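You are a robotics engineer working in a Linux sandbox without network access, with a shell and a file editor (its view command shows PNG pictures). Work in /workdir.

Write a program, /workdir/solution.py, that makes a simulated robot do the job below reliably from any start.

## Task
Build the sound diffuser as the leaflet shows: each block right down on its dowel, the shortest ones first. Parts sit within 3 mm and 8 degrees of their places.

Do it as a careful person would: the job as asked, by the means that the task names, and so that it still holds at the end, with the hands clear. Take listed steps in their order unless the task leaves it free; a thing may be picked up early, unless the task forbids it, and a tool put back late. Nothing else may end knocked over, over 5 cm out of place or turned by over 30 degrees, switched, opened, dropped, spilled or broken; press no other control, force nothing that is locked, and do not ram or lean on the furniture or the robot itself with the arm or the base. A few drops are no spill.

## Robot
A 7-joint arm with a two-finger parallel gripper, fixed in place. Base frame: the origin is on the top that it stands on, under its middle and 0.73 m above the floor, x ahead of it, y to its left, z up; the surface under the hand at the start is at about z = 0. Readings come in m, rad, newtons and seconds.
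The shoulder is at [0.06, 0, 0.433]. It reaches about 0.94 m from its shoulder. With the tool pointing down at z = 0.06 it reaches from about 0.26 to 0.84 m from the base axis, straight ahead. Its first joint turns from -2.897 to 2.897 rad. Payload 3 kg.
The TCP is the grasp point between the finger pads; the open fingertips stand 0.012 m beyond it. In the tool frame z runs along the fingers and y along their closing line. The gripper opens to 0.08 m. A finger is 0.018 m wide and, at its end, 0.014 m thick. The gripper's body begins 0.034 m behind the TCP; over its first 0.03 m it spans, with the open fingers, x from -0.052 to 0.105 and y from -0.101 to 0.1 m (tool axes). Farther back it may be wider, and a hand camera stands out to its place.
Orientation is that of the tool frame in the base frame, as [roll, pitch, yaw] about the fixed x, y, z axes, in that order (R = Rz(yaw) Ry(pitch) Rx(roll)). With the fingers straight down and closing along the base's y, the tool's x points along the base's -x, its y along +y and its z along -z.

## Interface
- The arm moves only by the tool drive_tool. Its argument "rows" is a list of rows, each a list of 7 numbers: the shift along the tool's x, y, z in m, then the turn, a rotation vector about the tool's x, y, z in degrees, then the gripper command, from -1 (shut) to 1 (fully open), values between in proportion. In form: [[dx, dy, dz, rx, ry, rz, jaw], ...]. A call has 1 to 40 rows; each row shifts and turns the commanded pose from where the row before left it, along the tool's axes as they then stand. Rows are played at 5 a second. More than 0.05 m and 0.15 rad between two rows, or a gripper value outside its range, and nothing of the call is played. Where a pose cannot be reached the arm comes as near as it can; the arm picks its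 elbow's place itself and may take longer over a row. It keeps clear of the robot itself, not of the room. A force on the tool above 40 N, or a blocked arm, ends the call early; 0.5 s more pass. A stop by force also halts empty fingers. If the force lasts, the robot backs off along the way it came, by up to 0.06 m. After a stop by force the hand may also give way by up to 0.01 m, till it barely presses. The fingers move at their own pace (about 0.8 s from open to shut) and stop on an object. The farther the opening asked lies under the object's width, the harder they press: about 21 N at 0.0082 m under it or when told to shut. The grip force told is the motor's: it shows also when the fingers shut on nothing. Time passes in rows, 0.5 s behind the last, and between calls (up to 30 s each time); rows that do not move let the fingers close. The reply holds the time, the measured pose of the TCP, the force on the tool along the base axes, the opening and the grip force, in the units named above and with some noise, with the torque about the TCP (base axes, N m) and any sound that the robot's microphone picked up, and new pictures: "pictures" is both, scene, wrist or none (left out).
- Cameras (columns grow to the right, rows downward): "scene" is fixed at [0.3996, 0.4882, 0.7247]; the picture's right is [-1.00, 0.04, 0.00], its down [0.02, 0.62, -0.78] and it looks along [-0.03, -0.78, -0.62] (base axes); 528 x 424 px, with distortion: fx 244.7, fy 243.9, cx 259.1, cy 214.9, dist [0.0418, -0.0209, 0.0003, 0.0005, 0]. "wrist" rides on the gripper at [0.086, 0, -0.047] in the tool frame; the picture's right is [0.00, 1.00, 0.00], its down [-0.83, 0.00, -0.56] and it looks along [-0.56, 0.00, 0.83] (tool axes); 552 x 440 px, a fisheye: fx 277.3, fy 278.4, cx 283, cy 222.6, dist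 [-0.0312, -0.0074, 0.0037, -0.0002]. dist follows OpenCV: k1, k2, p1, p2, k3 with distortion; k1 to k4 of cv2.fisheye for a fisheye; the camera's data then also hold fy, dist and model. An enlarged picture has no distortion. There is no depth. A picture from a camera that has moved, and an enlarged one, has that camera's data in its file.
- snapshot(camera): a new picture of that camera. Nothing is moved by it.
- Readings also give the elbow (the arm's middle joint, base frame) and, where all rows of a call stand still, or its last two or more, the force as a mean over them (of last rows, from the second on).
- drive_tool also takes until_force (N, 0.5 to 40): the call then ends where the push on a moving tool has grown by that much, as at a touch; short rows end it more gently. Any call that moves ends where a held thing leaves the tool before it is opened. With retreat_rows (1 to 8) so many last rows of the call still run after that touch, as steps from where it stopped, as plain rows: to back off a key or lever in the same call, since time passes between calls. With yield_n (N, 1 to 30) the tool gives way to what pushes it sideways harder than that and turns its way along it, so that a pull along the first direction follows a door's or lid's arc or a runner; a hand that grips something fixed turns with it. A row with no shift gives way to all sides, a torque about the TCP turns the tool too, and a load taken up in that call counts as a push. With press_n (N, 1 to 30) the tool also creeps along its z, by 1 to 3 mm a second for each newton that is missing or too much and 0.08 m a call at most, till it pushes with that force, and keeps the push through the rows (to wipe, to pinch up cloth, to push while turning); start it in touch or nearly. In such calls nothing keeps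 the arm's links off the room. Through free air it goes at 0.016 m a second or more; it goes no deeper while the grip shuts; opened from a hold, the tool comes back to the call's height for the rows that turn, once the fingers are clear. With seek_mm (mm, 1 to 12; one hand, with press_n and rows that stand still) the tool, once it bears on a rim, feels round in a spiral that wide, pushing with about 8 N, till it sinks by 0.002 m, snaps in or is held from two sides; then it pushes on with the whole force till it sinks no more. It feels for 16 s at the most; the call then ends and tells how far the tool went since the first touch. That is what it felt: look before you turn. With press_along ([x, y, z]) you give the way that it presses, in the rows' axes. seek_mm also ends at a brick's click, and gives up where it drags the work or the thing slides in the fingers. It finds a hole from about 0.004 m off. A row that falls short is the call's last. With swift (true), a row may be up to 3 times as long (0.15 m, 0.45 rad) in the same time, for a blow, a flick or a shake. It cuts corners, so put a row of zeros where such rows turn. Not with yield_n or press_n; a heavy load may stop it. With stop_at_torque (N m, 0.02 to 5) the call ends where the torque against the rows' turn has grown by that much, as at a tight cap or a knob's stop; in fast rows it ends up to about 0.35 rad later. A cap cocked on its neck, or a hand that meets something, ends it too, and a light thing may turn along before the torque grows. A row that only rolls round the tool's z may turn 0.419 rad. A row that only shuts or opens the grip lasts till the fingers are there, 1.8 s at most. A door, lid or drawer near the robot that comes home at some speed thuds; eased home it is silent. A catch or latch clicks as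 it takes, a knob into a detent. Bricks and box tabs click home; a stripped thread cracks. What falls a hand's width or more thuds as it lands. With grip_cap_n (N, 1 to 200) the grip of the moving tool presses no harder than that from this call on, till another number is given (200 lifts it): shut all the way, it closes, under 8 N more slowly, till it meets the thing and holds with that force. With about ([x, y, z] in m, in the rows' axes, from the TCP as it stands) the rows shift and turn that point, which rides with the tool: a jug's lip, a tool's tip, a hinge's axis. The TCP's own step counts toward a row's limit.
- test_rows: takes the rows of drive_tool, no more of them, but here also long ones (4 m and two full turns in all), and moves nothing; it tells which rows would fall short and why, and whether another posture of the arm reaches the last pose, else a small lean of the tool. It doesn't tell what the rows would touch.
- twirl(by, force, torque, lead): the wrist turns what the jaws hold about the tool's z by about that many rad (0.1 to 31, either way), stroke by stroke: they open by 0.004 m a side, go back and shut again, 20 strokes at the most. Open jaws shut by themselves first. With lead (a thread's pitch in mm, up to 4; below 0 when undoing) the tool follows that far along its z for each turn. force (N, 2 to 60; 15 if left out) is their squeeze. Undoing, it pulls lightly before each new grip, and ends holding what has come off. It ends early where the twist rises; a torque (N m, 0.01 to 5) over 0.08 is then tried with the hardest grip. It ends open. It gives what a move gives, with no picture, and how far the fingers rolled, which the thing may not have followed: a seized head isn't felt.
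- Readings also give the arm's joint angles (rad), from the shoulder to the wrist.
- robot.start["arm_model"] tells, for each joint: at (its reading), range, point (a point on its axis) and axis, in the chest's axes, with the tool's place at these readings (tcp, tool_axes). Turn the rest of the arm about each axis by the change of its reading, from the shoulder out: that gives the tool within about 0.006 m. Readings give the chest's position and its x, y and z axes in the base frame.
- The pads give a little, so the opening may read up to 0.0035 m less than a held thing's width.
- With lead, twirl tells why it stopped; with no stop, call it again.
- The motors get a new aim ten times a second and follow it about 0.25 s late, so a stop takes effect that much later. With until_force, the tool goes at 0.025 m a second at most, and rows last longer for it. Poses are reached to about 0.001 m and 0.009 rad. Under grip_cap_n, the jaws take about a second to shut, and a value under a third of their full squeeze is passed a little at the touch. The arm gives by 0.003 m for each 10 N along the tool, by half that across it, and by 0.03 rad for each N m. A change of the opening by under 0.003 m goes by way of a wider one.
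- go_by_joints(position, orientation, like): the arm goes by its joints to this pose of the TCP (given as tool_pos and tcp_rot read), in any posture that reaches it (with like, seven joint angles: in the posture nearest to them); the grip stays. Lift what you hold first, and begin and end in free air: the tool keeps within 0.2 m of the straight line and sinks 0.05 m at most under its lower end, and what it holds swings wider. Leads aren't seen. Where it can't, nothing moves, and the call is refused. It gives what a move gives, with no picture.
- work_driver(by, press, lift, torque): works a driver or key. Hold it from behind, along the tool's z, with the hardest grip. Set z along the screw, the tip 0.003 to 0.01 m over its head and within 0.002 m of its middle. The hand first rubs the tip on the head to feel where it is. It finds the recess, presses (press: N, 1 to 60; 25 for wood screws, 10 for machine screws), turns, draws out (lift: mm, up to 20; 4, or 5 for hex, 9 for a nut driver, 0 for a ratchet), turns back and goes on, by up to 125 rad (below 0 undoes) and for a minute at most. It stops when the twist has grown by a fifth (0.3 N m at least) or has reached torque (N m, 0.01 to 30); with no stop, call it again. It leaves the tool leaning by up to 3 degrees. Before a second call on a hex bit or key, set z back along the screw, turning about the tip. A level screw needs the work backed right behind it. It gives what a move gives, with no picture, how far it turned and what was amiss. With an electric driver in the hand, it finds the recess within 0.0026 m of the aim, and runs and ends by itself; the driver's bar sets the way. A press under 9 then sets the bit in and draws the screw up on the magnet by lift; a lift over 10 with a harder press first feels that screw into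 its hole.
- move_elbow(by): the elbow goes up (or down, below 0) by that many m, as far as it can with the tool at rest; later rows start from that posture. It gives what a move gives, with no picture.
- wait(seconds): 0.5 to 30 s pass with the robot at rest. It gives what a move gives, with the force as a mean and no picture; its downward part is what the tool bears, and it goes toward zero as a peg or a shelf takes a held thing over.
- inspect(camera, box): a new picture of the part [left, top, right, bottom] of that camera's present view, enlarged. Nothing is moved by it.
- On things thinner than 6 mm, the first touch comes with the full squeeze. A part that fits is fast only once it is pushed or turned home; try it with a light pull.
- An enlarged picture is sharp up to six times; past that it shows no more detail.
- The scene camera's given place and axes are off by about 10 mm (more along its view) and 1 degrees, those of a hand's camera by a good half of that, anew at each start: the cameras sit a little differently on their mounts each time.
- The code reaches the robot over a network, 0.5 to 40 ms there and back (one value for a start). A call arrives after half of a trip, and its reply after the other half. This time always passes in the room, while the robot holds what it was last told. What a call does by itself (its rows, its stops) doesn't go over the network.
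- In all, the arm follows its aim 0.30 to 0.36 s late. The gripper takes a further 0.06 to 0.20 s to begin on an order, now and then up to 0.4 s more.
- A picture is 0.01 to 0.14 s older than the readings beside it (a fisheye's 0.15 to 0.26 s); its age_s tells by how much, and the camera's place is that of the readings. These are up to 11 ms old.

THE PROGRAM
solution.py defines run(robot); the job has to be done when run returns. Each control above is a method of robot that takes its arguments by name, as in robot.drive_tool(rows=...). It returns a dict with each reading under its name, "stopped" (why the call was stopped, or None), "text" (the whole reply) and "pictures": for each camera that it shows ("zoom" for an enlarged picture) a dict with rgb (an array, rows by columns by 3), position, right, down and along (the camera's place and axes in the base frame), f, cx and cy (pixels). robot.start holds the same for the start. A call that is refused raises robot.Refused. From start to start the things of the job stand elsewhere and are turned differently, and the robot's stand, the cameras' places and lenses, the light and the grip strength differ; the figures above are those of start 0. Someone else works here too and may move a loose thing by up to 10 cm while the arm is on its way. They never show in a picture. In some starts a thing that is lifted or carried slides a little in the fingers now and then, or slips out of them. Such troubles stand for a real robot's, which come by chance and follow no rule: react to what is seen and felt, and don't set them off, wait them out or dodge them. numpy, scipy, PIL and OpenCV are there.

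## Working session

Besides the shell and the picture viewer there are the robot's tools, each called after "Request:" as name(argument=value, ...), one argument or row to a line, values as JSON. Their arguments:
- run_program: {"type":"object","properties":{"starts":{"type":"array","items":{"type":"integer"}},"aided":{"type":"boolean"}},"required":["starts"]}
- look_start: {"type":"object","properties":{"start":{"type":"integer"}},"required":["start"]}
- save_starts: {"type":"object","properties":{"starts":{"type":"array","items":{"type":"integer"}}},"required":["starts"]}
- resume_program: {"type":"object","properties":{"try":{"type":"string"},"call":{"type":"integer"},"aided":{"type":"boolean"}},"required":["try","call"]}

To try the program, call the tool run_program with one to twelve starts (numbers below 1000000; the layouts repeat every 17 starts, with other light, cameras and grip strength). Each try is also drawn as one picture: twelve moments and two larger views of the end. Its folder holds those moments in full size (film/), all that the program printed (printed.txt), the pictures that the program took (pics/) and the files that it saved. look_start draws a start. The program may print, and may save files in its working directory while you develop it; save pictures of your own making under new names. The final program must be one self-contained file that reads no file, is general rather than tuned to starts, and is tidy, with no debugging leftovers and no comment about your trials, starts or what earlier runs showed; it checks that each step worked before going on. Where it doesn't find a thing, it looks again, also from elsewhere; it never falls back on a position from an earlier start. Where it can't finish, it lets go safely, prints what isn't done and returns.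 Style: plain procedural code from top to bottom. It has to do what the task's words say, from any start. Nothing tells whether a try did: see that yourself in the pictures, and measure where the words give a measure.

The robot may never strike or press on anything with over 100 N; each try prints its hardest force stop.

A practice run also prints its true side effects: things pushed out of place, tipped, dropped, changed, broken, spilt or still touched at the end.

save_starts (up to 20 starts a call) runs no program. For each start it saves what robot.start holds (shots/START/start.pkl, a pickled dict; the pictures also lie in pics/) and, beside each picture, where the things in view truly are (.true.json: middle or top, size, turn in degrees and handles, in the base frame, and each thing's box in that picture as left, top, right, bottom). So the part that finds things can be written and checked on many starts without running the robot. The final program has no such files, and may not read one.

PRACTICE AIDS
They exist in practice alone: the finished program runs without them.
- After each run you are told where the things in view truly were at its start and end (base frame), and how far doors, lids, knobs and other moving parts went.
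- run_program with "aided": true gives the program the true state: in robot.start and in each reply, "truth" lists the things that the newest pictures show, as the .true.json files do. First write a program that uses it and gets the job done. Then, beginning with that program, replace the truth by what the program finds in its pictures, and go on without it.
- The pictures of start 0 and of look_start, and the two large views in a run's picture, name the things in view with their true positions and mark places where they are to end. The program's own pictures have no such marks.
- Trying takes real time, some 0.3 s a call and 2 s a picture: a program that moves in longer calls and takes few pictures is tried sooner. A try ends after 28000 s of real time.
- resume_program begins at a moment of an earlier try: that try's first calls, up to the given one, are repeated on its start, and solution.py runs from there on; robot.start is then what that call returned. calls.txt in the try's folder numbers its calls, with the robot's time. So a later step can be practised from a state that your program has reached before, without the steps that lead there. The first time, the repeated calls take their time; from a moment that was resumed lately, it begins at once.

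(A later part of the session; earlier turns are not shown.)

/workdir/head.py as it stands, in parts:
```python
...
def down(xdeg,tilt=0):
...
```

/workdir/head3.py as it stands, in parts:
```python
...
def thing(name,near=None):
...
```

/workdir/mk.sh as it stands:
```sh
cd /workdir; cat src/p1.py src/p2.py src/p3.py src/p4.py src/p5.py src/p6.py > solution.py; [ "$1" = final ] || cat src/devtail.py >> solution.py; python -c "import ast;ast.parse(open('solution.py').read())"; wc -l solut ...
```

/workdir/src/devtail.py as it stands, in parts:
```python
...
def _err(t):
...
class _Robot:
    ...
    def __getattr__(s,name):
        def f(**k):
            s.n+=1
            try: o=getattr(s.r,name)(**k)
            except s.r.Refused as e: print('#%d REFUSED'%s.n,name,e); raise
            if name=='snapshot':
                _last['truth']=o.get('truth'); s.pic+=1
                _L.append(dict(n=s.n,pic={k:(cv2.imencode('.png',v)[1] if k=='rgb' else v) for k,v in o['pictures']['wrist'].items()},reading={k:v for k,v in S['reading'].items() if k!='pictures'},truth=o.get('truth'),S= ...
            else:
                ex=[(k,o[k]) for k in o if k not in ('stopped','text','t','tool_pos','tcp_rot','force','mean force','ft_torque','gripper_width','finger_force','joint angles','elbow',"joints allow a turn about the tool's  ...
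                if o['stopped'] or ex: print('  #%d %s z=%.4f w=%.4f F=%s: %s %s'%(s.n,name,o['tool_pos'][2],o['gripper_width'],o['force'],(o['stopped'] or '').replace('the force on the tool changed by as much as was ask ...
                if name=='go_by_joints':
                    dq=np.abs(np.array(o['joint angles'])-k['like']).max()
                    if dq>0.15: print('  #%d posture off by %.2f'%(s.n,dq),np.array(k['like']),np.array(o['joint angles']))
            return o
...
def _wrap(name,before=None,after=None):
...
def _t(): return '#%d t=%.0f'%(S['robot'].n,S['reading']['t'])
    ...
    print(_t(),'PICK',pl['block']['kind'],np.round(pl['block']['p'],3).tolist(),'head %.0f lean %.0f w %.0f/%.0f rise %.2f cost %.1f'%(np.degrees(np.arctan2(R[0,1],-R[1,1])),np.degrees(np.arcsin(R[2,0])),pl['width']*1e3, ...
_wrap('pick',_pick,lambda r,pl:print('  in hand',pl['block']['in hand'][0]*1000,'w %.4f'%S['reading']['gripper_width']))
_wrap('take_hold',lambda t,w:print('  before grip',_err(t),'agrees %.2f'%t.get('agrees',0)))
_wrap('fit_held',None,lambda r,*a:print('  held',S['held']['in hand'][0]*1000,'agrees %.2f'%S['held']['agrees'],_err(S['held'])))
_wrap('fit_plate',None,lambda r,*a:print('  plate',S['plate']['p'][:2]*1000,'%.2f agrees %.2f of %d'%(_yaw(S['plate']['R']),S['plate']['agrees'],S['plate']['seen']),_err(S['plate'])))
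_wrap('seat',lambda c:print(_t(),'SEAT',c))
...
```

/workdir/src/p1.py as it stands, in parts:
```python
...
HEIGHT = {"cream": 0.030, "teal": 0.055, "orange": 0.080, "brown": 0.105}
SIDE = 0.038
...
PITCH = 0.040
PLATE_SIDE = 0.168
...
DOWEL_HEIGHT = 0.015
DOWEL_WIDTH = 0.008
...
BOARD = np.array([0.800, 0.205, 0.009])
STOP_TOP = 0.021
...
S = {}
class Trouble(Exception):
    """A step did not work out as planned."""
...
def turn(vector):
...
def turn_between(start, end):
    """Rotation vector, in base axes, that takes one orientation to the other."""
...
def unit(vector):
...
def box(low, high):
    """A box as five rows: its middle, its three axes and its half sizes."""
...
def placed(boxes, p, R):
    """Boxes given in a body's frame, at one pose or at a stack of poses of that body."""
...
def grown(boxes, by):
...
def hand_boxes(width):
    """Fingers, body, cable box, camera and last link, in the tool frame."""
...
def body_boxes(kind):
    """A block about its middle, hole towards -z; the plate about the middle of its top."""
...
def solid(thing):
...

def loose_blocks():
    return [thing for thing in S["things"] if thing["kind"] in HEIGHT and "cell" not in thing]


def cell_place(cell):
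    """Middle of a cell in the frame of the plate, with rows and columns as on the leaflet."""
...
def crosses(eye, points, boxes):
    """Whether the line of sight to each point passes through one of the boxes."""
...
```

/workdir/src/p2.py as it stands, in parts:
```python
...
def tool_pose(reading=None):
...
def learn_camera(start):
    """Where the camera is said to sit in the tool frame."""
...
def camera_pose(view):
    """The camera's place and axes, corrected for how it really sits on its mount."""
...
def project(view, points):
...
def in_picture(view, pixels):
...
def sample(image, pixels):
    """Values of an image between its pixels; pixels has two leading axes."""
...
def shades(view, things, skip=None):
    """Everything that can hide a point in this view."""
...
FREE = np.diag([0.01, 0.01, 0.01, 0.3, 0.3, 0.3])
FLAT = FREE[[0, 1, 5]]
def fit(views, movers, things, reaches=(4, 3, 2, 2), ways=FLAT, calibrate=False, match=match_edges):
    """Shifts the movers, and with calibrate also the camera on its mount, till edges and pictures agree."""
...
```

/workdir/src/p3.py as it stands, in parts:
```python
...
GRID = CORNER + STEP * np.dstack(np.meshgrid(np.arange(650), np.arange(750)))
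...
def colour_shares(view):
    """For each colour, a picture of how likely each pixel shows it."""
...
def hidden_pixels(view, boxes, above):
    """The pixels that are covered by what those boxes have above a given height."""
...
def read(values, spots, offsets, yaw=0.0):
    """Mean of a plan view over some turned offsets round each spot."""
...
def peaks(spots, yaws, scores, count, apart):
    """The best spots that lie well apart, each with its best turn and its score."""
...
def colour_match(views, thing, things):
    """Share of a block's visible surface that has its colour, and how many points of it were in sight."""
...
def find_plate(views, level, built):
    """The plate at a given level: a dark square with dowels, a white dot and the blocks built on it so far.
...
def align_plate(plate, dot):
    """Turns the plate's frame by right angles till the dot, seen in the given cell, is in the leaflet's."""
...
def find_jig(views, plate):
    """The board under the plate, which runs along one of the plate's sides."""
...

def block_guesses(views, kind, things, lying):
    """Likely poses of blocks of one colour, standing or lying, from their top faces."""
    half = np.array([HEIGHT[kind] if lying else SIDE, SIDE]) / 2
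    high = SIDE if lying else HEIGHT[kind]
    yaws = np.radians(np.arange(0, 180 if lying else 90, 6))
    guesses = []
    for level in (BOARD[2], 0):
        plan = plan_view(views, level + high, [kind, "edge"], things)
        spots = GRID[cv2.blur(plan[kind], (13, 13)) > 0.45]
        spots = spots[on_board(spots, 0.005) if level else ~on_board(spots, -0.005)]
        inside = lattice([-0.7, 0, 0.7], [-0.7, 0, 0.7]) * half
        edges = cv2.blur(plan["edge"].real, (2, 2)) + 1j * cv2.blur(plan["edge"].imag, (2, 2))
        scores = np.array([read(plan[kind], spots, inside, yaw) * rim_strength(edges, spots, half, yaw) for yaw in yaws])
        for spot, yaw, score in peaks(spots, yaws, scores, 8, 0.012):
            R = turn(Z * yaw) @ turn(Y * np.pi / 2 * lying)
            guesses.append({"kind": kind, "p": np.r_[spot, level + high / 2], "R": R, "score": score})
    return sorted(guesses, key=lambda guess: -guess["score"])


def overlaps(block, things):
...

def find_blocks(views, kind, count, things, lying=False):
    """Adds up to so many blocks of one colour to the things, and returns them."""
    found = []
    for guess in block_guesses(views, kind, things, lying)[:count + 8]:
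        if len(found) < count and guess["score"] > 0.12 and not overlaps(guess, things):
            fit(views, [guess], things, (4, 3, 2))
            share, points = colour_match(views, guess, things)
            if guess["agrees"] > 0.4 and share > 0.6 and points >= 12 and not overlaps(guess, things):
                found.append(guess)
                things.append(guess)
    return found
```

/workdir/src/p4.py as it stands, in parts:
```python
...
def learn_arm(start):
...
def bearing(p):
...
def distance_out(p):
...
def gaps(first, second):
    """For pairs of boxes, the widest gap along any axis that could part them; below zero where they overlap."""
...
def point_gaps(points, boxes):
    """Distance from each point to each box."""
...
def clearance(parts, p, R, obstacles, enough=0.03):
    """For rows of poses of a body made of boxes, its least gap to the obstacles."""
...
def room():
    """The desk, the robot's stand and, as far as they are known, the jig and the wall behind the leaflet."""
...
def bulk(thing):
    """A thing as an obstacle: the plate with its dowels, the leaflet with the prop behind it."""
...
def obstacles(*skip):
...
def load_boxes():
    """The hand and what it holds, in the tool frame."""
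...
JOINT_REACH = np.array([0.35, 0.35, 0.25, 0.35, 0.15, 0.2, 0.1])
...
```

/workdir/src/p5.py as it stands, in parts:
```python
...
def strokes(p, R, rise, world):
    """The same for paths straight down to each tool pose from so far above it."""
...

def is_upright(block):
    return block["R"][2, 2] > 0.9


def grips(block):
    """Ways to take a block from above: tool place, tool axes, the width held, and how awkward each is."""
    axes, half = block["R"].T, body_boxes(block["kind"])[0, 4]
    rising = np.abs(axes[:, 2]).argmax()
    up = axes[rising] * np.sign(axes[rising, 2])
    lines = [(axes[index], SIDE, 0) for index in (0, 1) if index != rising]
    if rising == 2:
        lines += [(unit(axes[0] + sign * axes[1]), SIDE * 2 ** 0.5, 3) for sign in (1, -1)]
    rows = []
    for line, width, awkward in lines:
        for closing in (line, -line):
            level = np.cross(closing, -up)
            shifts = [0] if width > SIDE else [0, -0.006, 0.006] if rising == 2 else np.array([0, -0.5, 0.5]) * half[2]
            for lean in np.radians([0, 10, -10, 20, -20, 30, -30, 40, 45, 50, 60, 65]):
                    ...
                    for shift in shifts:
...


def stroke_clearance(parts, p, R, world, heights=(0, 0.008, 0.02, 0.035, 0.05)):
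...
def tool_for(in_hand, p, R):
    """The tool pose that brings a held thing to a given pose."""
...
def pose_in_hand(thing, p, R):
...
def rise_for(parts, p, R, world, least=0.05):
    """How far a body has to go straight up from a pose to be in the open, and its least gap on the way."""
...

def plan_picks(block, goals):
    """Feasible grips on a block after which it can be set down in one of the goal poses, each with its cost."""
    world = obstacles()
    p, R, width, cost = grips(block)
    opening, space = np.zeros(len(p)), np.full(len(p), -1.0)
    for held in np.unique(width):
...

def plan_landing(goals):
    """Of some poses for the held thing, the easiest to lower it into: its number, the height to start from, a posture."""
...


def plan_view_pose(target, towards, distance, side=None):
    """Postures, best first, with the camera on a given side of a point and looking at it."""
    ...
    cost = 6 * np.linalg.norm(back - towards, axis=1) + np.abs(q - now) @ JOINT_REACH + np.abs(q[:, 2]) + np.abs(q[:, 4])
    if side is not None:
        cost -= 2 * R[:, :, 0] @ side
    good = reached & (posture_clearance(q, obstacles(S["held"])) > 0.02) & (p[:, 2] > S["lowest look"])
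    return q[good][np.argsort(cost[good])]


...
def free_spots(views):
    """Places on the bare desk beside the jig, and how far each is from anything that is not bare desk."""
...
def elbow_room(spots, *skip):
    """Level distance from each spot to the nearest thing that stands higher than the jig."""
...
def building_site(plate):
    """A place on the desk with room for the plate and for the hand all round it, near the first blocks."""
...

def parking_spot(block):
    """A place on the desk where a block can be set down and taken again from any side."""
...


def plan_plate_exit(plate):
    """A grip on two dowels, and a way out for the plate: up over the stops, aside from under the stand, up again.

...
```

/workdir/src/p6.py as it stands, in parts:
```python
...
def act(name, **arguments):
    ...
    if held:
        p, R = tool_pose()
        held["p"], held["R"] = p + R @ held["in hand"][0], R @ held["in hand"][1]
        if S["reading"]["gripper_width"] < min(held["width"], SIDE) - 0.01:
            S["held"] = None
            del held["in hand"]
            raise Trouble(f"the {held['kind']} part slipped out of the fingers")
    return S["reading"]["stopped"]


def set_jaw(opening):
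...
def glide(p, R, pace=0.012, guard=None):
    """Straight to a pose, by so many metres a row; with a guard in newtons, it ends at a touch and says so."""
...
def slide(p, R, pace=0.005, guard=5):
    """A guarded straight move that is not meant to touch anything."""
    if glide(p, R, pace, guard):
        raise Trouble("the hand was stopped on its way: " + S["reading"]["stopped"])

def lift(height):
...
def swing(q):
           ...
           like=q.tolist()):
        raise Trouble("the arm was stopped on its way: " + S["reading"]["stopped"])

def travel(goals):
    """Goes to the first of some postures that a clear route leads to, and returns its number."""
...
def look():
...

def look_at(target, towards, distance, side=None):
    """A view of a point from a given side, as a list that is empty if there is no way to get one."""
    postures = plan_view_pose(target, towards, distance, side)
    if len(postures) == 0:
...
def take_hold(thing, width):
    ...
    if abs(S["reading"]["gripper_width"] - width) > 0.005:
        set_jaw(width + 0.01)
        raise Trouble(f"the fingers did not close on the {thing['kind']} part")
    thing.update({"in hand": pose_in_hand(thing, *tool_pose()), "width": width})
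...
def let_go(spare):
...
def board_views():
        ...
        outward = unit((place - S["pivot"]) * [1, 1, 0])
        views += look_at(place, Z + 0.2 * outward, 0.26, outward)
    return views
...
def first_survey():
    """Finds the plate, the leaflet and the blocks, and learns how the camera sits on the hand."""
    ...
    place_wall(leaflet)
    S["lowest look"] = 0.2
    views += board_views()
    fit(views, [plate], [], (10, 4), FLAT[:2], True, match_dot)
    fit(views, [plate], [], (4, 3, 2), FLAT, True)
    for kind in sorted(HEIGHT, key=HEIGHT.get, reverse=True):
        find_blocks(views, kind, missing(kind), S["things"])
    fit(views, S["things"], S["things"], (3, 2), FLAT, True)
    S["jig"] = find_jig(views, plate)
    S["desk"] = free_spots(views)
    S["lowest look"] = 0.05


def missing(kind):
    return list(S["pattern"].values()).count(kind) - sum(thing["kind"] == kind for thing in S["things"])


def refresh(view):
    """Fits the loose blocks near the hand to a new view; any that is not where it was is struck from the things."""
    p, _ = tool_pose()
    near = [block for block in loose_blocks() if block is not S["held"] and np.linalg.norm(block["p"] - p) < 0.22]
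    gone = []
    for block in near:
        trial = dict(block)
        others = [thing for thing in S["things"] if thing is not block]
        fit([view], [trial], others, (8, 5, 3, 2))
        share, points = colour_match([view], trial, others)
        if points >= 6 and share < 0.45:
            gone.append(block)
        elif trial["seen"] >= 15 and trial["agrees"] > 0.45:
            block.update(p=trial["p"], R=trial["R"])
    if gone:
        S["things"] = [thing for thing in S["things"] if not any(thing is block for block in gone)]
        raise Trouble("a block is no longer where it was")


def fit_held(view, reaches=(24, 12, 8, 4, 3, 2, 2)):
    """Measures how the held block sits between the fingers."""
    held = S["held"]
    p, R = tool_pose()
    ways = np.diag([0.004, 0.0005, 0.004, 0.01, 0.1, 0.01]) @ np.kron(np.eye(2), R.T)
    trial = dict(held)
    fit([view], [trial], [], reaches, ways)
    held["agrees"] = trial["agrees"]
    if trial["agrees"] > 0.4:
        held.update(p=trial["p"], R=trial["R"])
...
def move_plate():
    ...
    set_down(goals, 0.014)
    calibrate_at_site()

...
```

```bash
cd /workdir && python - <<'E'
s=open('src/p1.py').read()
s=s.replace('''def loose_blocks():''','''def apart_from(thing):
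    return [other for other in S["things"] if other is not thing]


def loose_blocks():''')
open('src/p1.py','w').write(s)

s=open('src/p3.py').read()
s=s.replace('''def block_guesses(views, kind, things, lying):
    """Likely poses of blocks of one colour, standing or lying, from their top faces."""
    half = np.array([HEIGHT[kind] if lying else SIDE, SIDE]) / 2
    high = SIDE if lying else HEIGHT[kind]
    yaws = np.radians(np.arange(0, 180 if lying else 90, 6))
''','''def block_guesses(views, kind, things):
    """Likely poses of standing blocks of one colour, from their top faces."""
    half, high, yaws = SIDE / 2, HEIGHT[kind], np.radians(np.arange(0, 90, 6))
''')
s=s.replace('''            R = turn(Z * yaw) @ turn(Y * np.pi / 2 * lying)
            guesses.append({"kind": kind, "p": np.r_[spot, level + high / 2], "R": R, "score": score})''','''            guesses.append({"kind": kind, "p": np.r_[spot, level + high / 2], "R": turn(Z * yaw), "score": score})''')
a=s.index('def find_blocks')
s=s[:a]+'''def is_block(views, guess, things):
    share, points = colour_match(views, guess, things)
    return guess["agrees"] > 0.4 and share > 0.6 and points >= 12 and not overlaps(guess, things)


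def missing(kind):
    return list(S["pattern"].values()).count(kind) - sum(thing["kind"] == kind for thing in S["things"])


def find_standing(views, kind):
    """Adds the standing blocks of one colour to the things."""
    things = S["things"]
    for guess in block_guesses(views, kind, things)[:12]:
        if missing(kind) and guess["score"] > 0.12 and not overlaps(guess, things):
            fit(views, [guess], things, (4, 3, 2))
            if is_block(views, guess, things):
                things.append(guess)


def suitable_pixels(view, kind, things):
    """How well each pixel suits a block of one colour that is not among the things; middling where they may hide it."""
    alike = np.concatenate([grown(solid(thing), 0.002) for thing in things if thing["kind"] in (kind, "leaflet")])
    share = np.minimum(colour_shares(view)[kind], 1 - 0.5 * hidden_pixels(view, alike, -1))
    standing = [thing for thing in things if thing["kind"] != "plate"]
    return np.maximum(share, 0.4 * hidden_pixels(view, shades(view, standing), -1))


def suitability(views, images, points):
    """For rows of points, how well they suit in all views together."""
    total = 0
    for view, image in zip(views, images):
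        pixels = project(view, points)
        total = total + np.where(in_picture(view, pixels), sample(image, pixels), 0.4)
    return (total / len(views) * (points[..., 2] > 0)).mean(-1)


def fit_silhouettes(views, images, kind, start):
    """The pose near a point in which a block keeps best within its colour in all views, by random search."""
    random = S["random"]
    rim = np.array([point for point in np.ndindex(3, 3, 3) if point.count(1) < 2]) - 1
    rim = rim * body_boxes(kind)[0, 4] * 0.93
    p, R = start + random.normal(0, 0.014, (4000, 3)), Rotation.from_quat(random.normal(0, 1, (4000, 4))).as_matrix()
    for scale in np.geomspace(1, 0.08, 12):
        best = np.argsort(-suitability(views, images, p[:, None] + rim @ R.swapaxes(1, 2)))[:60]
        found, best = (p[best[0]], R[best[0]]), np.repeat(best, 12)
        p = p[best] + random.normal(0, 0.008 * scale, (len(best), 3))
        R = turn(random.normal(0, 0.25 * scale, (len(best), 3))) @ R[best]
    return found


def levelled(thing, levels):
    """The thing laid exactly flat on one of some levels, if it nearly lies so."""
    half, rising = body_boxes(thing["kind"])[0, [0, 4]], np.abs(thing["R"][2]).argmax()
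    up = thing["R"][:, rising] * np.sign(thing["R"][2, rising])
    for level in levels:
        z = level + half[1, rising] - half[0, rising]
        if up[2] > np.cos(0.06) and abs(thing["p"][2] - z) < 0.003:
            return dict(thing, p=np.r_[thing["p"][:2], z], R=turn(np.cross(up, Z)) @ thing["R"])
    return None


def find_fallen(views, kind):
    """Adds blocks of one colour to the things, however they lie."""
    things = S["things"]
    images = [suitable_pixels(view, kind, things) for view in views]
    points = np.concatenate([np.insert(GRID[::6, ::6].reshape(-1, 2), 2, z, 1)[None] for z in np.arange(0.02, 0.2, 0.015)])
    soft = [cv2.blur(image, (15, 15)) for image in images]
    scores = np.concatenate([suitability(views, soft, level[:, None]) for level in points])
    for start, _, _ in peaks(points.reshape(-1, 3), [0], np.where(scores > 0.55, scores, 0)[None], 5, 0.04):
        if missing(kind) and point_gaps(start, np.concatenate([solid(thing) for thing in things])).min() > 0:
            p, R = fit_silhouettes(views, images, kind, start)
            guesses = [{"kind": kind, "p": p, "R": np.roll(R, shift, 1), "hole unseen": True} for shift in range(3)]
            for guess in guesses:
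                fit(views, [guess], things, (10, 8, 5, 3, 2, 2), FREE)
            guess = max(guesses, key=lambda guess: guess["agrees"])
            guess = levelled(guess, (0, BOARD[2], S["plate"]["p"][2])) or guess
            fit(views, [guess], things, (3, 2))
            if is_block(views, guess, things):
                things.append(guess)


def find_hole(views, block):
    """Turns a block's frame so that its hole is towards -z, if either of its ends is in sight."""
    ring = np.array([turn(Z * angle)[:, 0] for angle in np.arange(8) * np.pi / 4])
    local = np.array([ring * 0.0015, ring * 0.011])
    shade = {}
    for end in (-1, 1):
        points = block["p"] + (local + Z * end * HEIGHT[block["kind"]] / 2) @ block["R"].T
        for view in views:
            eye, pixels = camera_pose(view)[0], project(view, points)
            facing = end * block["R"][:, 2] @ unit(eye - points[0, 0])
            if facing > 0.45 and in_picture(view, pixels).all() and not crosses(eye, points, shades(view, S["things"], block)).any():
                middle, face = np.median(sample(view["rgb"], pixels).mean(-1), 1)
                shade.setdefault(end, []).append(middle / face)
    if shade:
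        end = min(shade, key=lambda end: np.median(shade[end]))
        holed = np.median(shade[end]) < 0.75
        end = end if holed else -max(shade, key=lambda end: np.median(shade[end]))
        block["R"] = block["R"] @ turn(X * np.pi * (end > 0))
        block.pop("hole unseen", None)
    return shade
'''
open('src/p3.py','w').write(s)

s=open('src/p5.py').read()
s=s.replace('''def is_upright(block):
    return block["R"][2, 2] > 0.9


''','')
a=s.index('def plan_landing'); b=s.index('def plan_view_pose')
s=s[:a]+'''def plan_landing(thing, in_hand, width, goals):
    """Of some poses for a thing held so, those it can be lowered into, best first: number, posture above it, cost."""
    world, now = obstacles(thing), np.array(S["reading"]["joint angles"])
    parts = np.concatenate([hand_boxes(width), placed(body_boxes(thing["kind"]), *in_hand)])
    p, R = tool_for(in_hand, *(np.array(column) for column in zip(*goals)))
    space = clearance(hand_boxes(width + 0.005), p, R, world, 0.008)
    rows = np.flatnonzero(space > 0)
    if len(rows) == 0:
        return []
    rise = np.array([rise_for(parts, p[row], R[row], world, 0.02)[0] for row in rows])
    q, cost = strokes(p[rows], R[rows], rise, world)
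    cost += 300 * (0.008 - space[rows]) + np.abs(q - now) @ JOINT_REACH
    return [(rows[index], q[index], cost[index]) for index in np.argsort(cost) if np.isfinite(cost[index])]


def best_pick(choices):
    """Of some blocks, each with its goal poses: the easiest grip that the arm can also set down, with those goals."""
    plans = [(plan["cost"] + S["setbacks"] * S["random"].uniform(0, 0.8), plan, goals)
             for block, goals in choices for plan in plan_picks(block, goals)]
    for _, plan, goals in sorted(plans, key=lambda row: row[0])[:25]:
        if plan_landing(plan["block"], plan["in hand"], plan["width"], goals):
            return plan, goals
    return None, None


'''+s[b:]
s=s.replace('''def plan_picks(block, goals):''','''def plan_picks(block, goals, corners):''')
s=s.replace('''    p, R, width, cost = grips(block)
''','''    p, R, width, cost = grips(block, corners)
''')
s=s.replace('def grips(block):','def grips(block, corners):').replace('''    if rising == 2:
        lines +=''','''    if rising == 2 and corners:
        lines +=''')
s=s.replace('def best_pick(choices):','def best_pick(choices, corners=False):').replace('plan_picks(block, goals)]','plan_picks(block, goals, corners)]')
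a=s.index('def parking_spot'); b=s.index('def plan_plate_exit')
s=s[:a]+'''def parking_poses(block, lying=False):
    """Poses on the open desk in which a block can be set down and taken again from any side."""
    spots, spread = S["desk"]
    cost = (0.5 * np.linalg.norm(spots - block["p"], axis=1) + 5 * (0.08 - spread).clip(0)
            + 8 * (0.14 - elbow_room(spots, block)).clip(0) + 3 * (np.abs(distance_out(spots) - 0.45) - 0.08).clip(0))
    spot = spots[cost.argmin()]
    spins = [turn(Z * (bearing(spot) + angle)) for angle in np.radians(np.arange(0, 360, 30))]
    if lying:
        return [(spot + Z * SIDE / 2, spin @ turn(Y * np.pi / 2) @ turn(Z * quarter * np.pi / 2))
                for spin in spins[::3] for quarter in range(4)]
    return [(spot + Z * HEIGHT[block["kind"]] / 2, spin) for spin in spins]


'''+s[b:]
open('src/p5.py','w').write(s)

s=open('src/p6.py').read()
s=s.replace('''        p, R = tool_pose()
        held["p"], held["R"] = p + R @ held["in hand"][0], R @ held["in hand"][1]
        if S["reading"]["gripper_width"] < min(held["width"], SIDE) - 0.01:
            S["held"] = None
            del held["in hand"]
            raise Trouble(f"the {held['kind']} part slipped out of the fingers")
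''','''        p, R = tool_pose()
        if S["reading"]["gripper_width"] < min(held["width"], SIDE) - 0.012:
            S.update(held=None, doubt=(held["p"] + p) / 2, things=apart_from(held))
            del held["in hand"]
            raise Trouble(f"the {held['kind']} part slipped out of the fingers")
        held["p"], held["R"] = p + R @ held["in hand"][0], R @ held["in hand"][1]
''')
a=s.index('    for kind in sorted(HEIGHT, key=HEIGHT.get, reverse=True):')
s=s[:a]+'''    for kind in sorted(HEIGHT, key=HEIGHT.get, reverse=True):
        find_standing(views, kind)
    fit(views, S["things"], S["things"], (3, 2), FLAT, True)
    S["jig"] = find_jig(views, plate)
    S["desk"] = free_spots(views)
    S["doubt"] = plate["p"] if any(map(missing, HEIGHT)) else None


def check_block(views, block):
    """Fits a block to new views: True where they show it, False where they show that it is gone, else None."""
    trial = dict(block)
    fit(views, [trial], apart_from(block), (8, 5, 3, 2))
    share, points = colour_match(views, trial, apart_from(block))
    if (points >= 6 and share < 0.45) or (trial["seen"] >= 40 and trial["agrees"] < 0.2):
        return False
    if trial["seen"] >= 15 and trial["agrees"] > 0.45:
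        block.update(p=trial["p"], R=trial["R"])
        return True
    return None


def forget(block):
    S["things"] = apart_from(block)
    S["built"].pop(block.get("cell"), None)
    S["doubt"] = block["p"]


def refresh(view):
    """Checks the loose blocks near the hand against a new view."""
    p, _ = tool_pose()
    for block in sorted(loose_blocks(), key=lambda block: np.linalg.norm(block["p"] - p), reverse=True):
        if np.linalg.norm(block["p"] - p) < 0.2 and check_block([view], block) is False:
            forget(block)
    if S["doubt"] is not None:
        raise Trouble("a block is no longer where it was")


def fit_held(view):
    """Measures how the held block sits between the fingers, where it may have slid or swung."""
    held = S["held"]
    p, R = tool_pose()
    ways = np.diag([0.004, 0.0005, 0.004, 0.01, 0.1, 0.01]) @ np.kron(np.eye(2), R.T)
    trials = []
    for slid, swung in [(0, 0), (0.008, 0), (0, 0.2), (0, -0.2), (0.008, 0.25), (0.008, -0.25), (0, 0.5), (0, -0.5)]:
        spin = turn(R[:, 1] * swung)
        trials.append(dict(held, p=p + spin @ (held["p"] - p) - Z * slid, R=spin @ held["R"]))
        fit([view], trials[-1:], [], (24, 12, 8, 4, 3, 2, 2) if len(trials) > 1 else (4, 3, 2, 2), ways)
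        if trials[-1]["agrees"] > 0.75:
            break
    best = max(trials, key=lambda trial: trial["agrees"])
    held["agrees"] = best["agrees"]
    if best["agrees"] > 0.4:
        held.update(p=best["p"], R=best["R"])
        held["in hand"] = pose_in_hand(held, p, R)


def settle_built():
    for block in S["things"]:
        if "cell" in block:
            block["p"], block["R"] = seat_poses(block["cell"])[0]


def fit_plate(views, reaches=(8, 5, 3, 2, 2), calibrate=False):
    plate = S["plate"]
    trial = dict(plate)
    fit(views, [trial], apart_from(plate), reaches, FLAT, calibrate)
    plate.update(agrees=trial["agrees"], seen=trial["seen"])
    if trial["seen"] >= 20 and trial["agrees"] < 0.35:
        S["doubt"] = plate["p"]
        raise Trouble("the plate is no longer where it was")
    if trial["seen"] >= 20:
        plate.update(p=trial["p"], R=trial["R"])
        settle_built()


def refind_plate(views):
    """Searches the views for the plate, on the desk, on the jig or on top of other things."""
    plate = S["plate"]
    loose = [thing for thing in apart_from(plate) if "cell" not in thing]
    for level in (0, BOARD[2], STOP_TOP, 0.04, 0.064):
        try:
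            trial, dot = find_plate(views, level, S["built"])
            align_plate(trial, S["dot"] if S["built"] else dot)
        except Trouble:
            continue
        blocks = [dict(block, p=trial["p"] + (block["p"] - plate["p"]) @ plate["R"] @ trial["R"].T, R=trial["R"])
                  for block in S["things"] if "cell" in block]
        fit(views, [trial], loose + blocks, (10, 8, 6, 4, 3, 2), FREE)
        trial = levelled(trial, (0, BOARD[2])) or trial
        if trial["agrees"] > 0.45 and trial["seen"] > 60:
            plate.update(trial)
            S["things"] = [plate, *apart_from(plate)]
            settle_built()
            return


def adopt_if_seated(block):
    """Counts a block as built if it sits on a free dowel of its colour."""
    for cell, kind in S["pattern"].items():
        if kind == block["kind"] and cell not in S["built"]:
            for p, R in seat_poses(cell):
                if np.linalg.norm(p - block["p"]) < 0.0025 and np.linalg.norm(turn_between(R, block["R"])) < 0.09:
                    block["cell"], S["built"][cell] = cell, kind


def take_stock(views):
    """Checks every part against some views, and looks in them for those that are missing."""
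    plate = S["plate"]
    try:
        if len(apart_from(plate)) == len(S["things"]):
            raise Trouble("the plate has been lost")
        fit_plate(views)
    except Trouble:
        S["things"] = apart_from(plate)
        refind_plate(views)
    for block in [thing for thing in S["things"] if thing["kind"] in HEIGHT]:
        if check_block(views, block) is False:
            forget(block)
    for kind in sorted(HEIGHT, key=HEIGHT.get, reverse=True):
        if missing(kind):
            find_fallen(views, kind)
    for block in loose_blocks():
        if "hole unseen" in block:
            find_hole(views, block)
        adopt_if_seated(block)
    settle_built()


def views_round(place):
    """Three views of a place from above, from different sides."""
    outward = unit((place - S["pivot"]) * [1, 1, 0])
    views, start = [], S["random"].uniform(0, 2 * np.pi)
    for angle in start + np.arange(3) * 2 * np.pi / 3:
        side = turn(Z * angle) @ outward
        views += look_at(place * [1, 1, 0] + Z * 0.04, Z + 0.5 * side, 0.24, side, 0.17)
    return views


def look_over():
    """Looks round the place where something went wrong, then farther afield, till all parts are found again."""
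    p, R = S["jig"]
    place = S["doubt"]
    farther = [S["plate"]["p"], *(p + R[:, 0] * offset for offset in (-0.4, -0.2, 0, 0.2, 0.4))]
    for target in [place, place, *sorted(farther, key=lambda target: np.linalg.norm(target - place))]:
        views = views_round(target)
        if len(views) > 1:
            take_stock(views)
        if len(S["things"]) == len(S["pattern"]) + 2:
            S["doubt"] = None
            return
    raise Trouble("not all parts can be found")


# ---------------------------------------------------------------- the steps of the job

def plate_needs_moving():
    """Whether the plate lies askew, or where something hangs over the blocks' places."""
    plate, reach = S["plate"], PLATE_SIDE / 2 + 0.01
    room_needed = box([-reach, -reach, 0.005], [reach, reach, max(HEIGHT.values()) + 0.05])[None]
    fixed = np.concatenate([room(), *(bulk(thing) for thing in S["things"] if thing["kind"] == "leaflet")])
    hemmed_in = clearance(room_needed, plate["p"][None], plate["R"][None], fixed)[0] < 0
    return not S["built"] and (hemmed_in or levelled(plate, [0]) is None)


def lift_plate():
    """Takes the plate by two dowels, and brings it out from under the robot's stand."""
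    plate = S["plate"]
    q, path = plan_plate_exit(plate)
    in_hand = pose_in_hand(plate, *path[1])
    set_jaw(0.078)
    travel([q])
    view = look()
    fit_plate([view], (5, 3, 2))
    refresh(view)
    p, R = tool_for(in_hand, plate["p"], plate["R"])
    slide(p + Z * 0.02, R)
    slide(p, R, 0.002, 3)
    take_hold(plate, PITCH * 2 ** 0.5 + DOWEL_WIDTH)
    way = [(p, R), path[2], path[5], path[-1]]
    glide(*way[1], 0.004)
    for done in (2, 3):
        if glide(*way[done], 0.004, 5):
            for pose in way[done - 1::-1]:
                glide(*pose, 0.002, 8)
            let_go(0.014)
            raise Trouble("the plate met something on its way out")


def lay_plate():
    """Lays the held plate on the open desk, square with the jig."""
    site, level = building_site(S["plate"]), S["jig"][1]
    set_down([(site, level @ turn(Z * quarter * np.pi / 2)) for quarter in range(4)])


def calibrate_at_plate():
    """Looks at the plate from all four sides, which shows exactly how the camera sits and where the plate lies."""
    plate = S["plate"]
    views = []
    start = tool_pose()[1][:, 0] * [1, 1, 0]
    for quarter in range(4):
        side = unit(turn(Z * quarter * np.pi / 2) @ start)
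        views += look_at(plate["p"], Z + 0.4 * side, 0.15 + 0.06 * (quarter % 2), side, 0.05)
    fit(views, [plate], [], (10, 4), FLAT[:2], False, match_dot)
    fit_plate(views, (10, 6, 4, 3, 2, 2), True)
    S["calibrated"] = True


def hover(goals):
    """Brings the held thing over one of some goal poses; returns that pose and a view from there."""
    held = S["held"]
    for _ in range(3):
        landings = plan_landing(held, held["in hand"], held["width"], goals)
        index = landings[travel([q for _, q, _ in landings])][0]
        view, p, R = look(), held["p"], held["R"]
        if held["kind"] in HEIGHT:
            fit_held(view)
        if np.linalg.norm(held["p"] - p) < 0.004 and np.linalg.norm(turn_between(held["R"], R)) < 0.07:
            return index, view
    raise Trouble(f"the {held['kind']} part keeps shifting in the fingers")


def set_down(goals):
    """Stands the held thing on the desk in one of some poses, lets go and draws back."""
    held = S["held"]
    goal = goals[hover(goals)[0]]
    p, R = tool_for(held["in hand"], *goal)
    if not glide(p + Z * 0.01, R, 0.003, 3):
        glide(p - Z * 0.008, R, 0.0008, 2)
    let_go(0.014)
    held["p"], held["R"] = np.r_[held["p"][:2], goal[0][2]], goal[1]
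    lift(0.05)


def pick(plan):
    block = plan["block"]
    set_jaw(plan["opening"])
    travel([plan["q"]])
    view = look()
    refresh(view)
    if block["R"][2, 2] > 0.9:
        find_hole([view], block)
        if block["R"][2, 2] < 0:
            raise Trouble("the block stands upside down")
    p, R = tool_for(plan["in hand"], block["p"], block["R"])
    if stroke_clearance(hand_boxes(plan["opening"]), p[None], R[None], obstacles())[0] < 0.0005:
        raise Trouble("the fingers have no room at the block")
    slide(p + Z * 0.028, R)
    slide(p, R, 0.003, 3)
    take_hold(block, plan["width"])
    lift(plan["rise"])


def seat_poses(cell):
    plate = S["plate"]
    p = plate["p"] + plate["R"] @ (cell_place(cell) + Z * HEIGHT[S["pattern"][cell]] / 2)
    return [(p, plate["R"] @ turn(Z * quarter * np.pi / 2)) for quarter in range(4)]


def first_contact(cell):
    """How high over its seat a block meets its neighbours or its dowel."""
    return max([DOWEL_HEIGHT] + [HEIGHT[kind] for other, kind in S["built"].items()
                                 if np.abs(np.subtract(other, cell)).max() == 1])


# Where to try next, about the aim, when a block does not go down.
SEARCH = np.array([(0, 0), (0, 0), (1, 0), (-1, 0), (0, 1), (0, -1), (0, 0), (1, 1), (-1, -1), (1, -1), (-1, 1),
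                   (2, 0), (-2, 0), (0, 2), (0, -2)]) * 0.0011


def seat(cell):
    """Lowers the held block on to its dowel, feeling for the way in if it lands on something."""
    block, entry = S["held"], first_contact(cell)
    quarter, view = hover(seat_poses(cell))
    fit_plate([view])
    for attempt, shift in enumerate(SEARCH):
        if attempt in (1, 6):
            view = look()
            fit_held(view)
            fit_plate([view])
        p, R = tool_for(block["in hand"], *seat_poses(cell)[quarter])
        p = p + S["plate"]["R"][:, :2] @ shift
        above = tool_pose()[0][2] - p[2]
        if above > entry + 0.005:
            glide(p + Z * (entry + 0.005), R, 0.005, 4)
        else:
            glide(p + Z * (above + 0.002), R, 0.001)
        for height, pace in ((entry - 0.004, 0.001), (DOWEL_HEIGHT + 0.003, 0.0025), (-0.004, 0.001)):
            if tool_pose()[0][2] - p[2] > height and glide(p + Z * height, R, pace, 3):
                break
        if tool_pose()[0][2] - p[2] < 0.003:
            break
        lift(0.003)
    else:
        raise Trouble(f"the {block['kind']} block would not go on to its dowel")
    let_go(0.005)
    lift(0.045)
    block["p"], block["R"] = seat_poses(cell)[0]
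    check_block([look()], block) is False and forget(block)
    adopt_if_seated(block)
    if cell not in S["built"] or S["doubt"] is not None:
        forget(block)
        raise Trouble(f"the {block['kind']} block does not sit on its dowel")
    settle_built()
    S["setbacks"] = 0


def next_cell():
    todo = [cell for cell in S["pattern"] if cell not in S["built"]]
    return min(todo, key=lambda cell: HEIGHT[S["pattern"][cell]], default=None)


def is_in_the_way(block):
    """Whether a loose block lies on the plate or close beside it."""
    reach = PLATE_SIDE / 2 + 0.015
    column = placed(box([-reach, -reach, -0.02], [reach, reach, 0.3])[None], S["plate"]["p"], S["plate"]["R"])
    return gaps(column, solid(block))[0] < 0


def put_aside():
    """Sets the held block down on the open desk: upright if it can be done, else lying."""
    held = S["held"]
    for lying in (False, True):
        goals = parking_poses(held, lying)
        if plan_landing(held, held["in hand"], held["width"], goals):
            return set_down(goals)
    raise Trouble("the block cannot be set down")


def build_step(cell):
    """Takes a block to its dowel; failing that, to the open desk for a better grip; failing that, clears a neighbour."""
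    wanted = [block for block in loose_blocks() if block["kind"] == S["pattern"][cell]]
    astray = [block for block in loose_blocks() if is_in_the_way(block)]
    blocks = astray or wanted
    plan, _ = best_pick([(block, seat_poses(cell)) for block in blocks
                         if block["kind"] == S["pattern"][cell] and "hole unseen" not in block])
    if plan:
        pick(plan)
        return seat(cell)
    nearby = [other for other in loose_blocks() if not any(other is block for block in blocks)
              and any(np.linalg.norm(other["p"] - block["p"]) < 0.11 for block in blocks)]
    for group, lying in ((blocks, False), (blocks, True), (nearby, False), (nearby, True)):
        plan, goals = best_pick([(block, parking_poses(block, lying)) for block in group
                                 if not (lying and block["R"][2, 2] > 0.9)], corners=True)
        if plan:
            pick(plan)
            return set_down(goals)
    raise Trouble("no block can be gripped")


def back_off():
    """Draws the hand straight up from whatever it was doing."""
    p, R = tool_pose()
    if p[2] < 0.22 and S["held"] is not S.get("plate"):
        rise = rise_for(load_boxes(), p, R, obstacles(S["held"]), 0.04)[0]
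        glide(p + Z * rise, R, 0.005, 10)


def next_step():
    """Does whatever is due next; returns True once the diffuser is complete."""
    if "desk" not in S:
        first_survey()
    elif S["held"] is S["plate"]:
        lay_plate()
    elif S["held"]:
        put_aside()
    elif S["doubt"] is not None:
        look_over()
    elif plate_needs_moving():
        lift_plate()
    elif not S["calibrated"]:
        calibrate_at_plate()
    elif next_cell():
        build_step(next_cell())
    else:
        take_stock(views_round(S["plate"]["p"]))
        return next_cell() is None
    return False


def run(robot):
    S.clear()
    S.update(robot=robot, reading=robot.start, jaw=1.0, held=None, things=[], built={}, mount=np.zeros(6),
             random=np.random.default_rng(0), doubt=None, calibrated=False, setbacks=0)
    learn_arm(robot.start)
    learn_camera(robot.start)
    troubled = False
    for _ in range(100):
        try:
            if troubled:
                troubled = False
                back_off()
            if S["setbacks"] > 8 or next_step():
                break
        except Trouble as trouble:
            print(f"Setback: {trouble}.")
            S["setbacks"] += 1
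            troubled = True
'''
s=s.replace('''def look_at(target, towards, distance, side=None):''','''def look_at(target, towards, distance, side, lowest):''').replace('plan_view_pose(target, towards, distance, side)','plan_view_pose(target, towards, distance, side, lowest)')
s=s.replace('0.26, outward)','0.26, outward, 0.2)').replace('    S["lowest look"] = 0.2\n','')
s=s.replace('''        raise Trouble("the hand was stopped on its way: " + S["reading"]["stopped"])''','''        S["doubt"] = p
        raise Trouble("the hand met something on its way")''')
s=s.replace('''        raise Trouble("the arm was stopped on its way: " + S["reading"]["stopped"])''','''        S["doubt"] = tool_pose()[0]
        raise Trouble("the arm met something on its way")''')
s=s.replace('''        set_jaw(width + 0.01)
        raise''','''        set_jaw(max(width, S["reading"]["gripper_width"]) + 0.008)
        S.update(doubt=thing["p"], things=apart_from(thing))
        raise''')
open('src/p6.py','w').write(s)
s=open('src/p5.py').read()
s=s.replace('def plan_view_pose(target, towards, distance, side=None):','def plan_view_pose(target, towards, distance, side, lowest):').replace('''    if side is not None:
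        cost -= 2 * R[:, :, 0] @ side
''','''    cost -= 2 * R[:, :, 0] @ side
''').replace('S["lowest look"]','lowest')
open('src/p5.py','w').write(s)
s=open('src/devtail.py').read()
s=s.replace("calibrate_at_site","calibrate_at_plate")
s=s.replace("_wrap('pick',_pick,lambda r,pl:print('  in hand',pl['block']['in hand'][0]*1000,'w %.4f'%S['reading']['gripper_width']))","_wrap('pick',_pick,lambda r,pl:print('  in hand',pl['block']['in hand'][0]*1000,'w %.4f'%S['reading']['gripper_width']))\n_wrap('forget',lambda b:print('  forget',b['kind'],b['p'].round(3).tolist()))\n_wrap('find_hole',None,lambda r,v,b:print('  hole',{k:np.round(x,2).tolist() for k,x in r.items()},'up %.2f'%b['R'][2,2]))\n_wrap('take_stock',lambda v:_last.update(old=[id(t) for t in S['things']]),lambda r,v:print(_t(),'STOCK',len(S['things'])-2,[(t['kind'],t['p'].round(3).tolist(),'up %.2f agrees %.2f'%(t['R'][2,2],t['agrees']),_err(t)) for t in S['things'] if id(t) not in _last['old']]))")
s=s.replace("_last['truth']=o.get('truth');","_last['truth']=o.get('truth');")
open('src/devtail.py','w').write(s)
E
sh mk.sh
```

```text
1784 solution.py
```

Request:
run_program(
  starts=[8],
  aided=true,
)

```text
start 8: the program ran to its end; ended at 299 s after 155 calls; force stops 9, the hardest at 68 N; side effects: none; picture: runs/016_start8/film.png
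truly, at the start (base frame, m): cream diffuser block middle [0.322, 0.075, 0.024], turned -132.0 degrees; cream diffuser block middle [0.272, 0.024, 0.024], turned -136.0 degrees; cream diffuser block middle [0.221, -0.027, 0.024], turned -138.0 degrees; teal diffuser block middle [0.371, 0.027, 0.037], turned -139.0 degrees; teal diffuser block middle [0.339, -0.024, 0.037], turned 21.0 degrees; teal diffuser block middle [0.269, -0.075, 0.037], turned -133.0 degrees; teal diffuser block middle [0.429, 0.003, 0.037], turned 113.0 degrees; orange diffuser block middle [-0.049, -0.297, 0.049], turned -132.0 degrees; orange diffuser block middle [0.001, -0.246, 0.049], turned -140.0 degrees; orange diffuser block middle [-0.052, -0.396, 0.049], turned -137.0 degrees; brown diffuser block middle [-0.001, -0.345, 0.062], turned -134.0 degrees; brown diffuser block middle [0.05, -0.294, 0.062], turned -137.0 degrees; brown diffuser block middle [-0.004, -0.444, 0.062], turned -137.0 degrees; brown diffuser block middle [0.047, -0.393, 0.062], turned -137.0 degrees; diffuser leaflet middle [0.46, -0.118, 0.148], turned -135.0 degrees; sliding door middle [0.325, -0.368, 0.311], slid to 0.97 (shut 0.0, open 0.97)
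truly, at the end (base frame, m): cream diffuser block middle [0.413, 0.3, 0.033], turned -135.0 degrees; cream diffuser block middle [0.301, 0.357, 0.033], turned -45.0 degrees; cream diffuser block middle [0.51, 0.18, 0.015], turned 142.0 degrees; teal diffuser block middle [0.371, 0.027, 0.037], turned -139.0 degrees; teal diffuser block middle [0.339, -0.024, 0.037], turned 21.0 degrees; teal diffuser block middle [0.269, -0.075, 0.037], turned -133.0 degrees; teal diffuser block middle [0.429, 0.003, 0.037], turned 113.0 degrees; orange diffuser block middle [-0.1, -0.348, 0.049], turned -138.0 degrees; orange diffuser block middle [-0.049, -0.297, 0.049], turned -132.0 degrees; orange diffuser block middle [0.001, -0.246, 0.049], turned -140.0 degrees; orange diffuser block middle [-0.052, -0.396, 0.049], turned -137.0 degrees; brown diffuser block middle [-0.001, -0.345, 0.062], turned -134.0 degrees; brown diffuser block middle [0.05, -0.294, 0.062], turned -137.0 degrees; brown diffuser block middle [-0.004, -0.444, 0.062], turned -137.0 degrees; brown diffuser block middle [0.047, -0.393, 0.062], turned -137.0 degrees; diffuser leaflet middle [0.46, -0.118, 0.148], turned -135.0 degrees
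truly, parts that move: sliding door slides from 0 (shut) to 970 (open) mm: 970 at the start, 970 to 970 on the way, 970 at the end
, -2.2, 1.2]: stopped in row 9: touch 
  #140 go_by_joints z=0.2222 w=0.0575 F=[-1.5, -0.1, 0.7]: the force on the tool passed its limit at 40 N (the readings are from after the stop); the commanded pose is now the measured one 
  #140 posture off by 0.42 [ 0.35  0.24 -0.    2.4  -0.11  0.45 -2.15] [ 0.35  0.21 -0.01  2.46 -0.04  0.39 -1.74]
Setback: the arm met something on its way.
  #141 go_by_joints z=0.2234 w=0.0575 F=[-0.2, -0.2, 0.7]: the force on the tool passed its limit at 40 N (the readings are from after the stop); the commanded pose is now the measured one 
  #141 posture off by 1.22 [ 0.34  0.27  0.    2.24 -0.02  0.74 -3.24] [ 0.28  0.22  0.04  2.43 -0.02  0.44 -2.02]
Setback: the arm met something on its way.
  #142 go_by_joints z=0.2229 w=0.0575 F=[-0.6, -0.5, 0.3]: the force on the tool passed its limit at 40 N (the readings are from after the stop); the commanded pose is now the measured one 
  #142 posture off by 3.82 [0.35 0.28 0.03 2.45 0.13 0.32 1.94] [ 0.3   0.21  0.03  2.44 -0.    0.42 -1.88]
Setback: the arm met something on its way.
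  #149 go_by_joints z=0.2299 w=0.0575 F=[0.1, -1.6, 0.0]: the force on the tool passed its limit at 40 N (the readings are from after the stop); the commanded pose is now the measured one 
  #149 posture off by 0.91 [ 0.31  0.28 -0.    2.28  0.02  0.63 -2.79] [ 0.29  0.21  0.02  2.41  0.04  0.48 -1.89]
Setback: the arm met something on its way.
  #153 go_by_joints z=0.2248 w=0.0575 F=[0.5, -0.3, -0.4]: the force on the tool passed its limit at 68 N (the readings are from after the stop); the commanded pose is now the measured one 
  #153 posture off by 0.56 [ 0.34  0.3   0.01  2.22 -0.08  0.71 -3.62] [ 0.27  0.26  0.02  2.34  0.06  0.56 -3.06]
Setback: the arm met something on its way.
  #154 go_by_joints z=0.2238 w=0.0575 F=[0.5, -0.8, -0.5]: the force on the tool passed its limit at 40 N (the readings are from after the stop); the commanded pose is now the measured one 
  #154 posture off by 2.76 [ 0.31  0.24  0.01  2.38 -0.09  0.56  0.2 ] [ 0.27  0.26  0.02  2.34  0.01  0.57 -2.56]
Setback: the arm met something on its way.
  #155 go_by_joints z=0.2236 w=0.0575 F=[0.3, 0.3, 0.3]: the force on the tool passed its limit at 40 N (the readings are from after the stop); the commanded pose is now the measured one 
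  #155 posture off by 3.02 [0.29 0.25 0.01 2.44 0.23 0.45 0.6 ] [ 0.28  0.24  0.01  2.37  0.04  0.53 -2.42]
Setback: the arm met something on its way.












END #155 t=299 built 2 cpu 46
```

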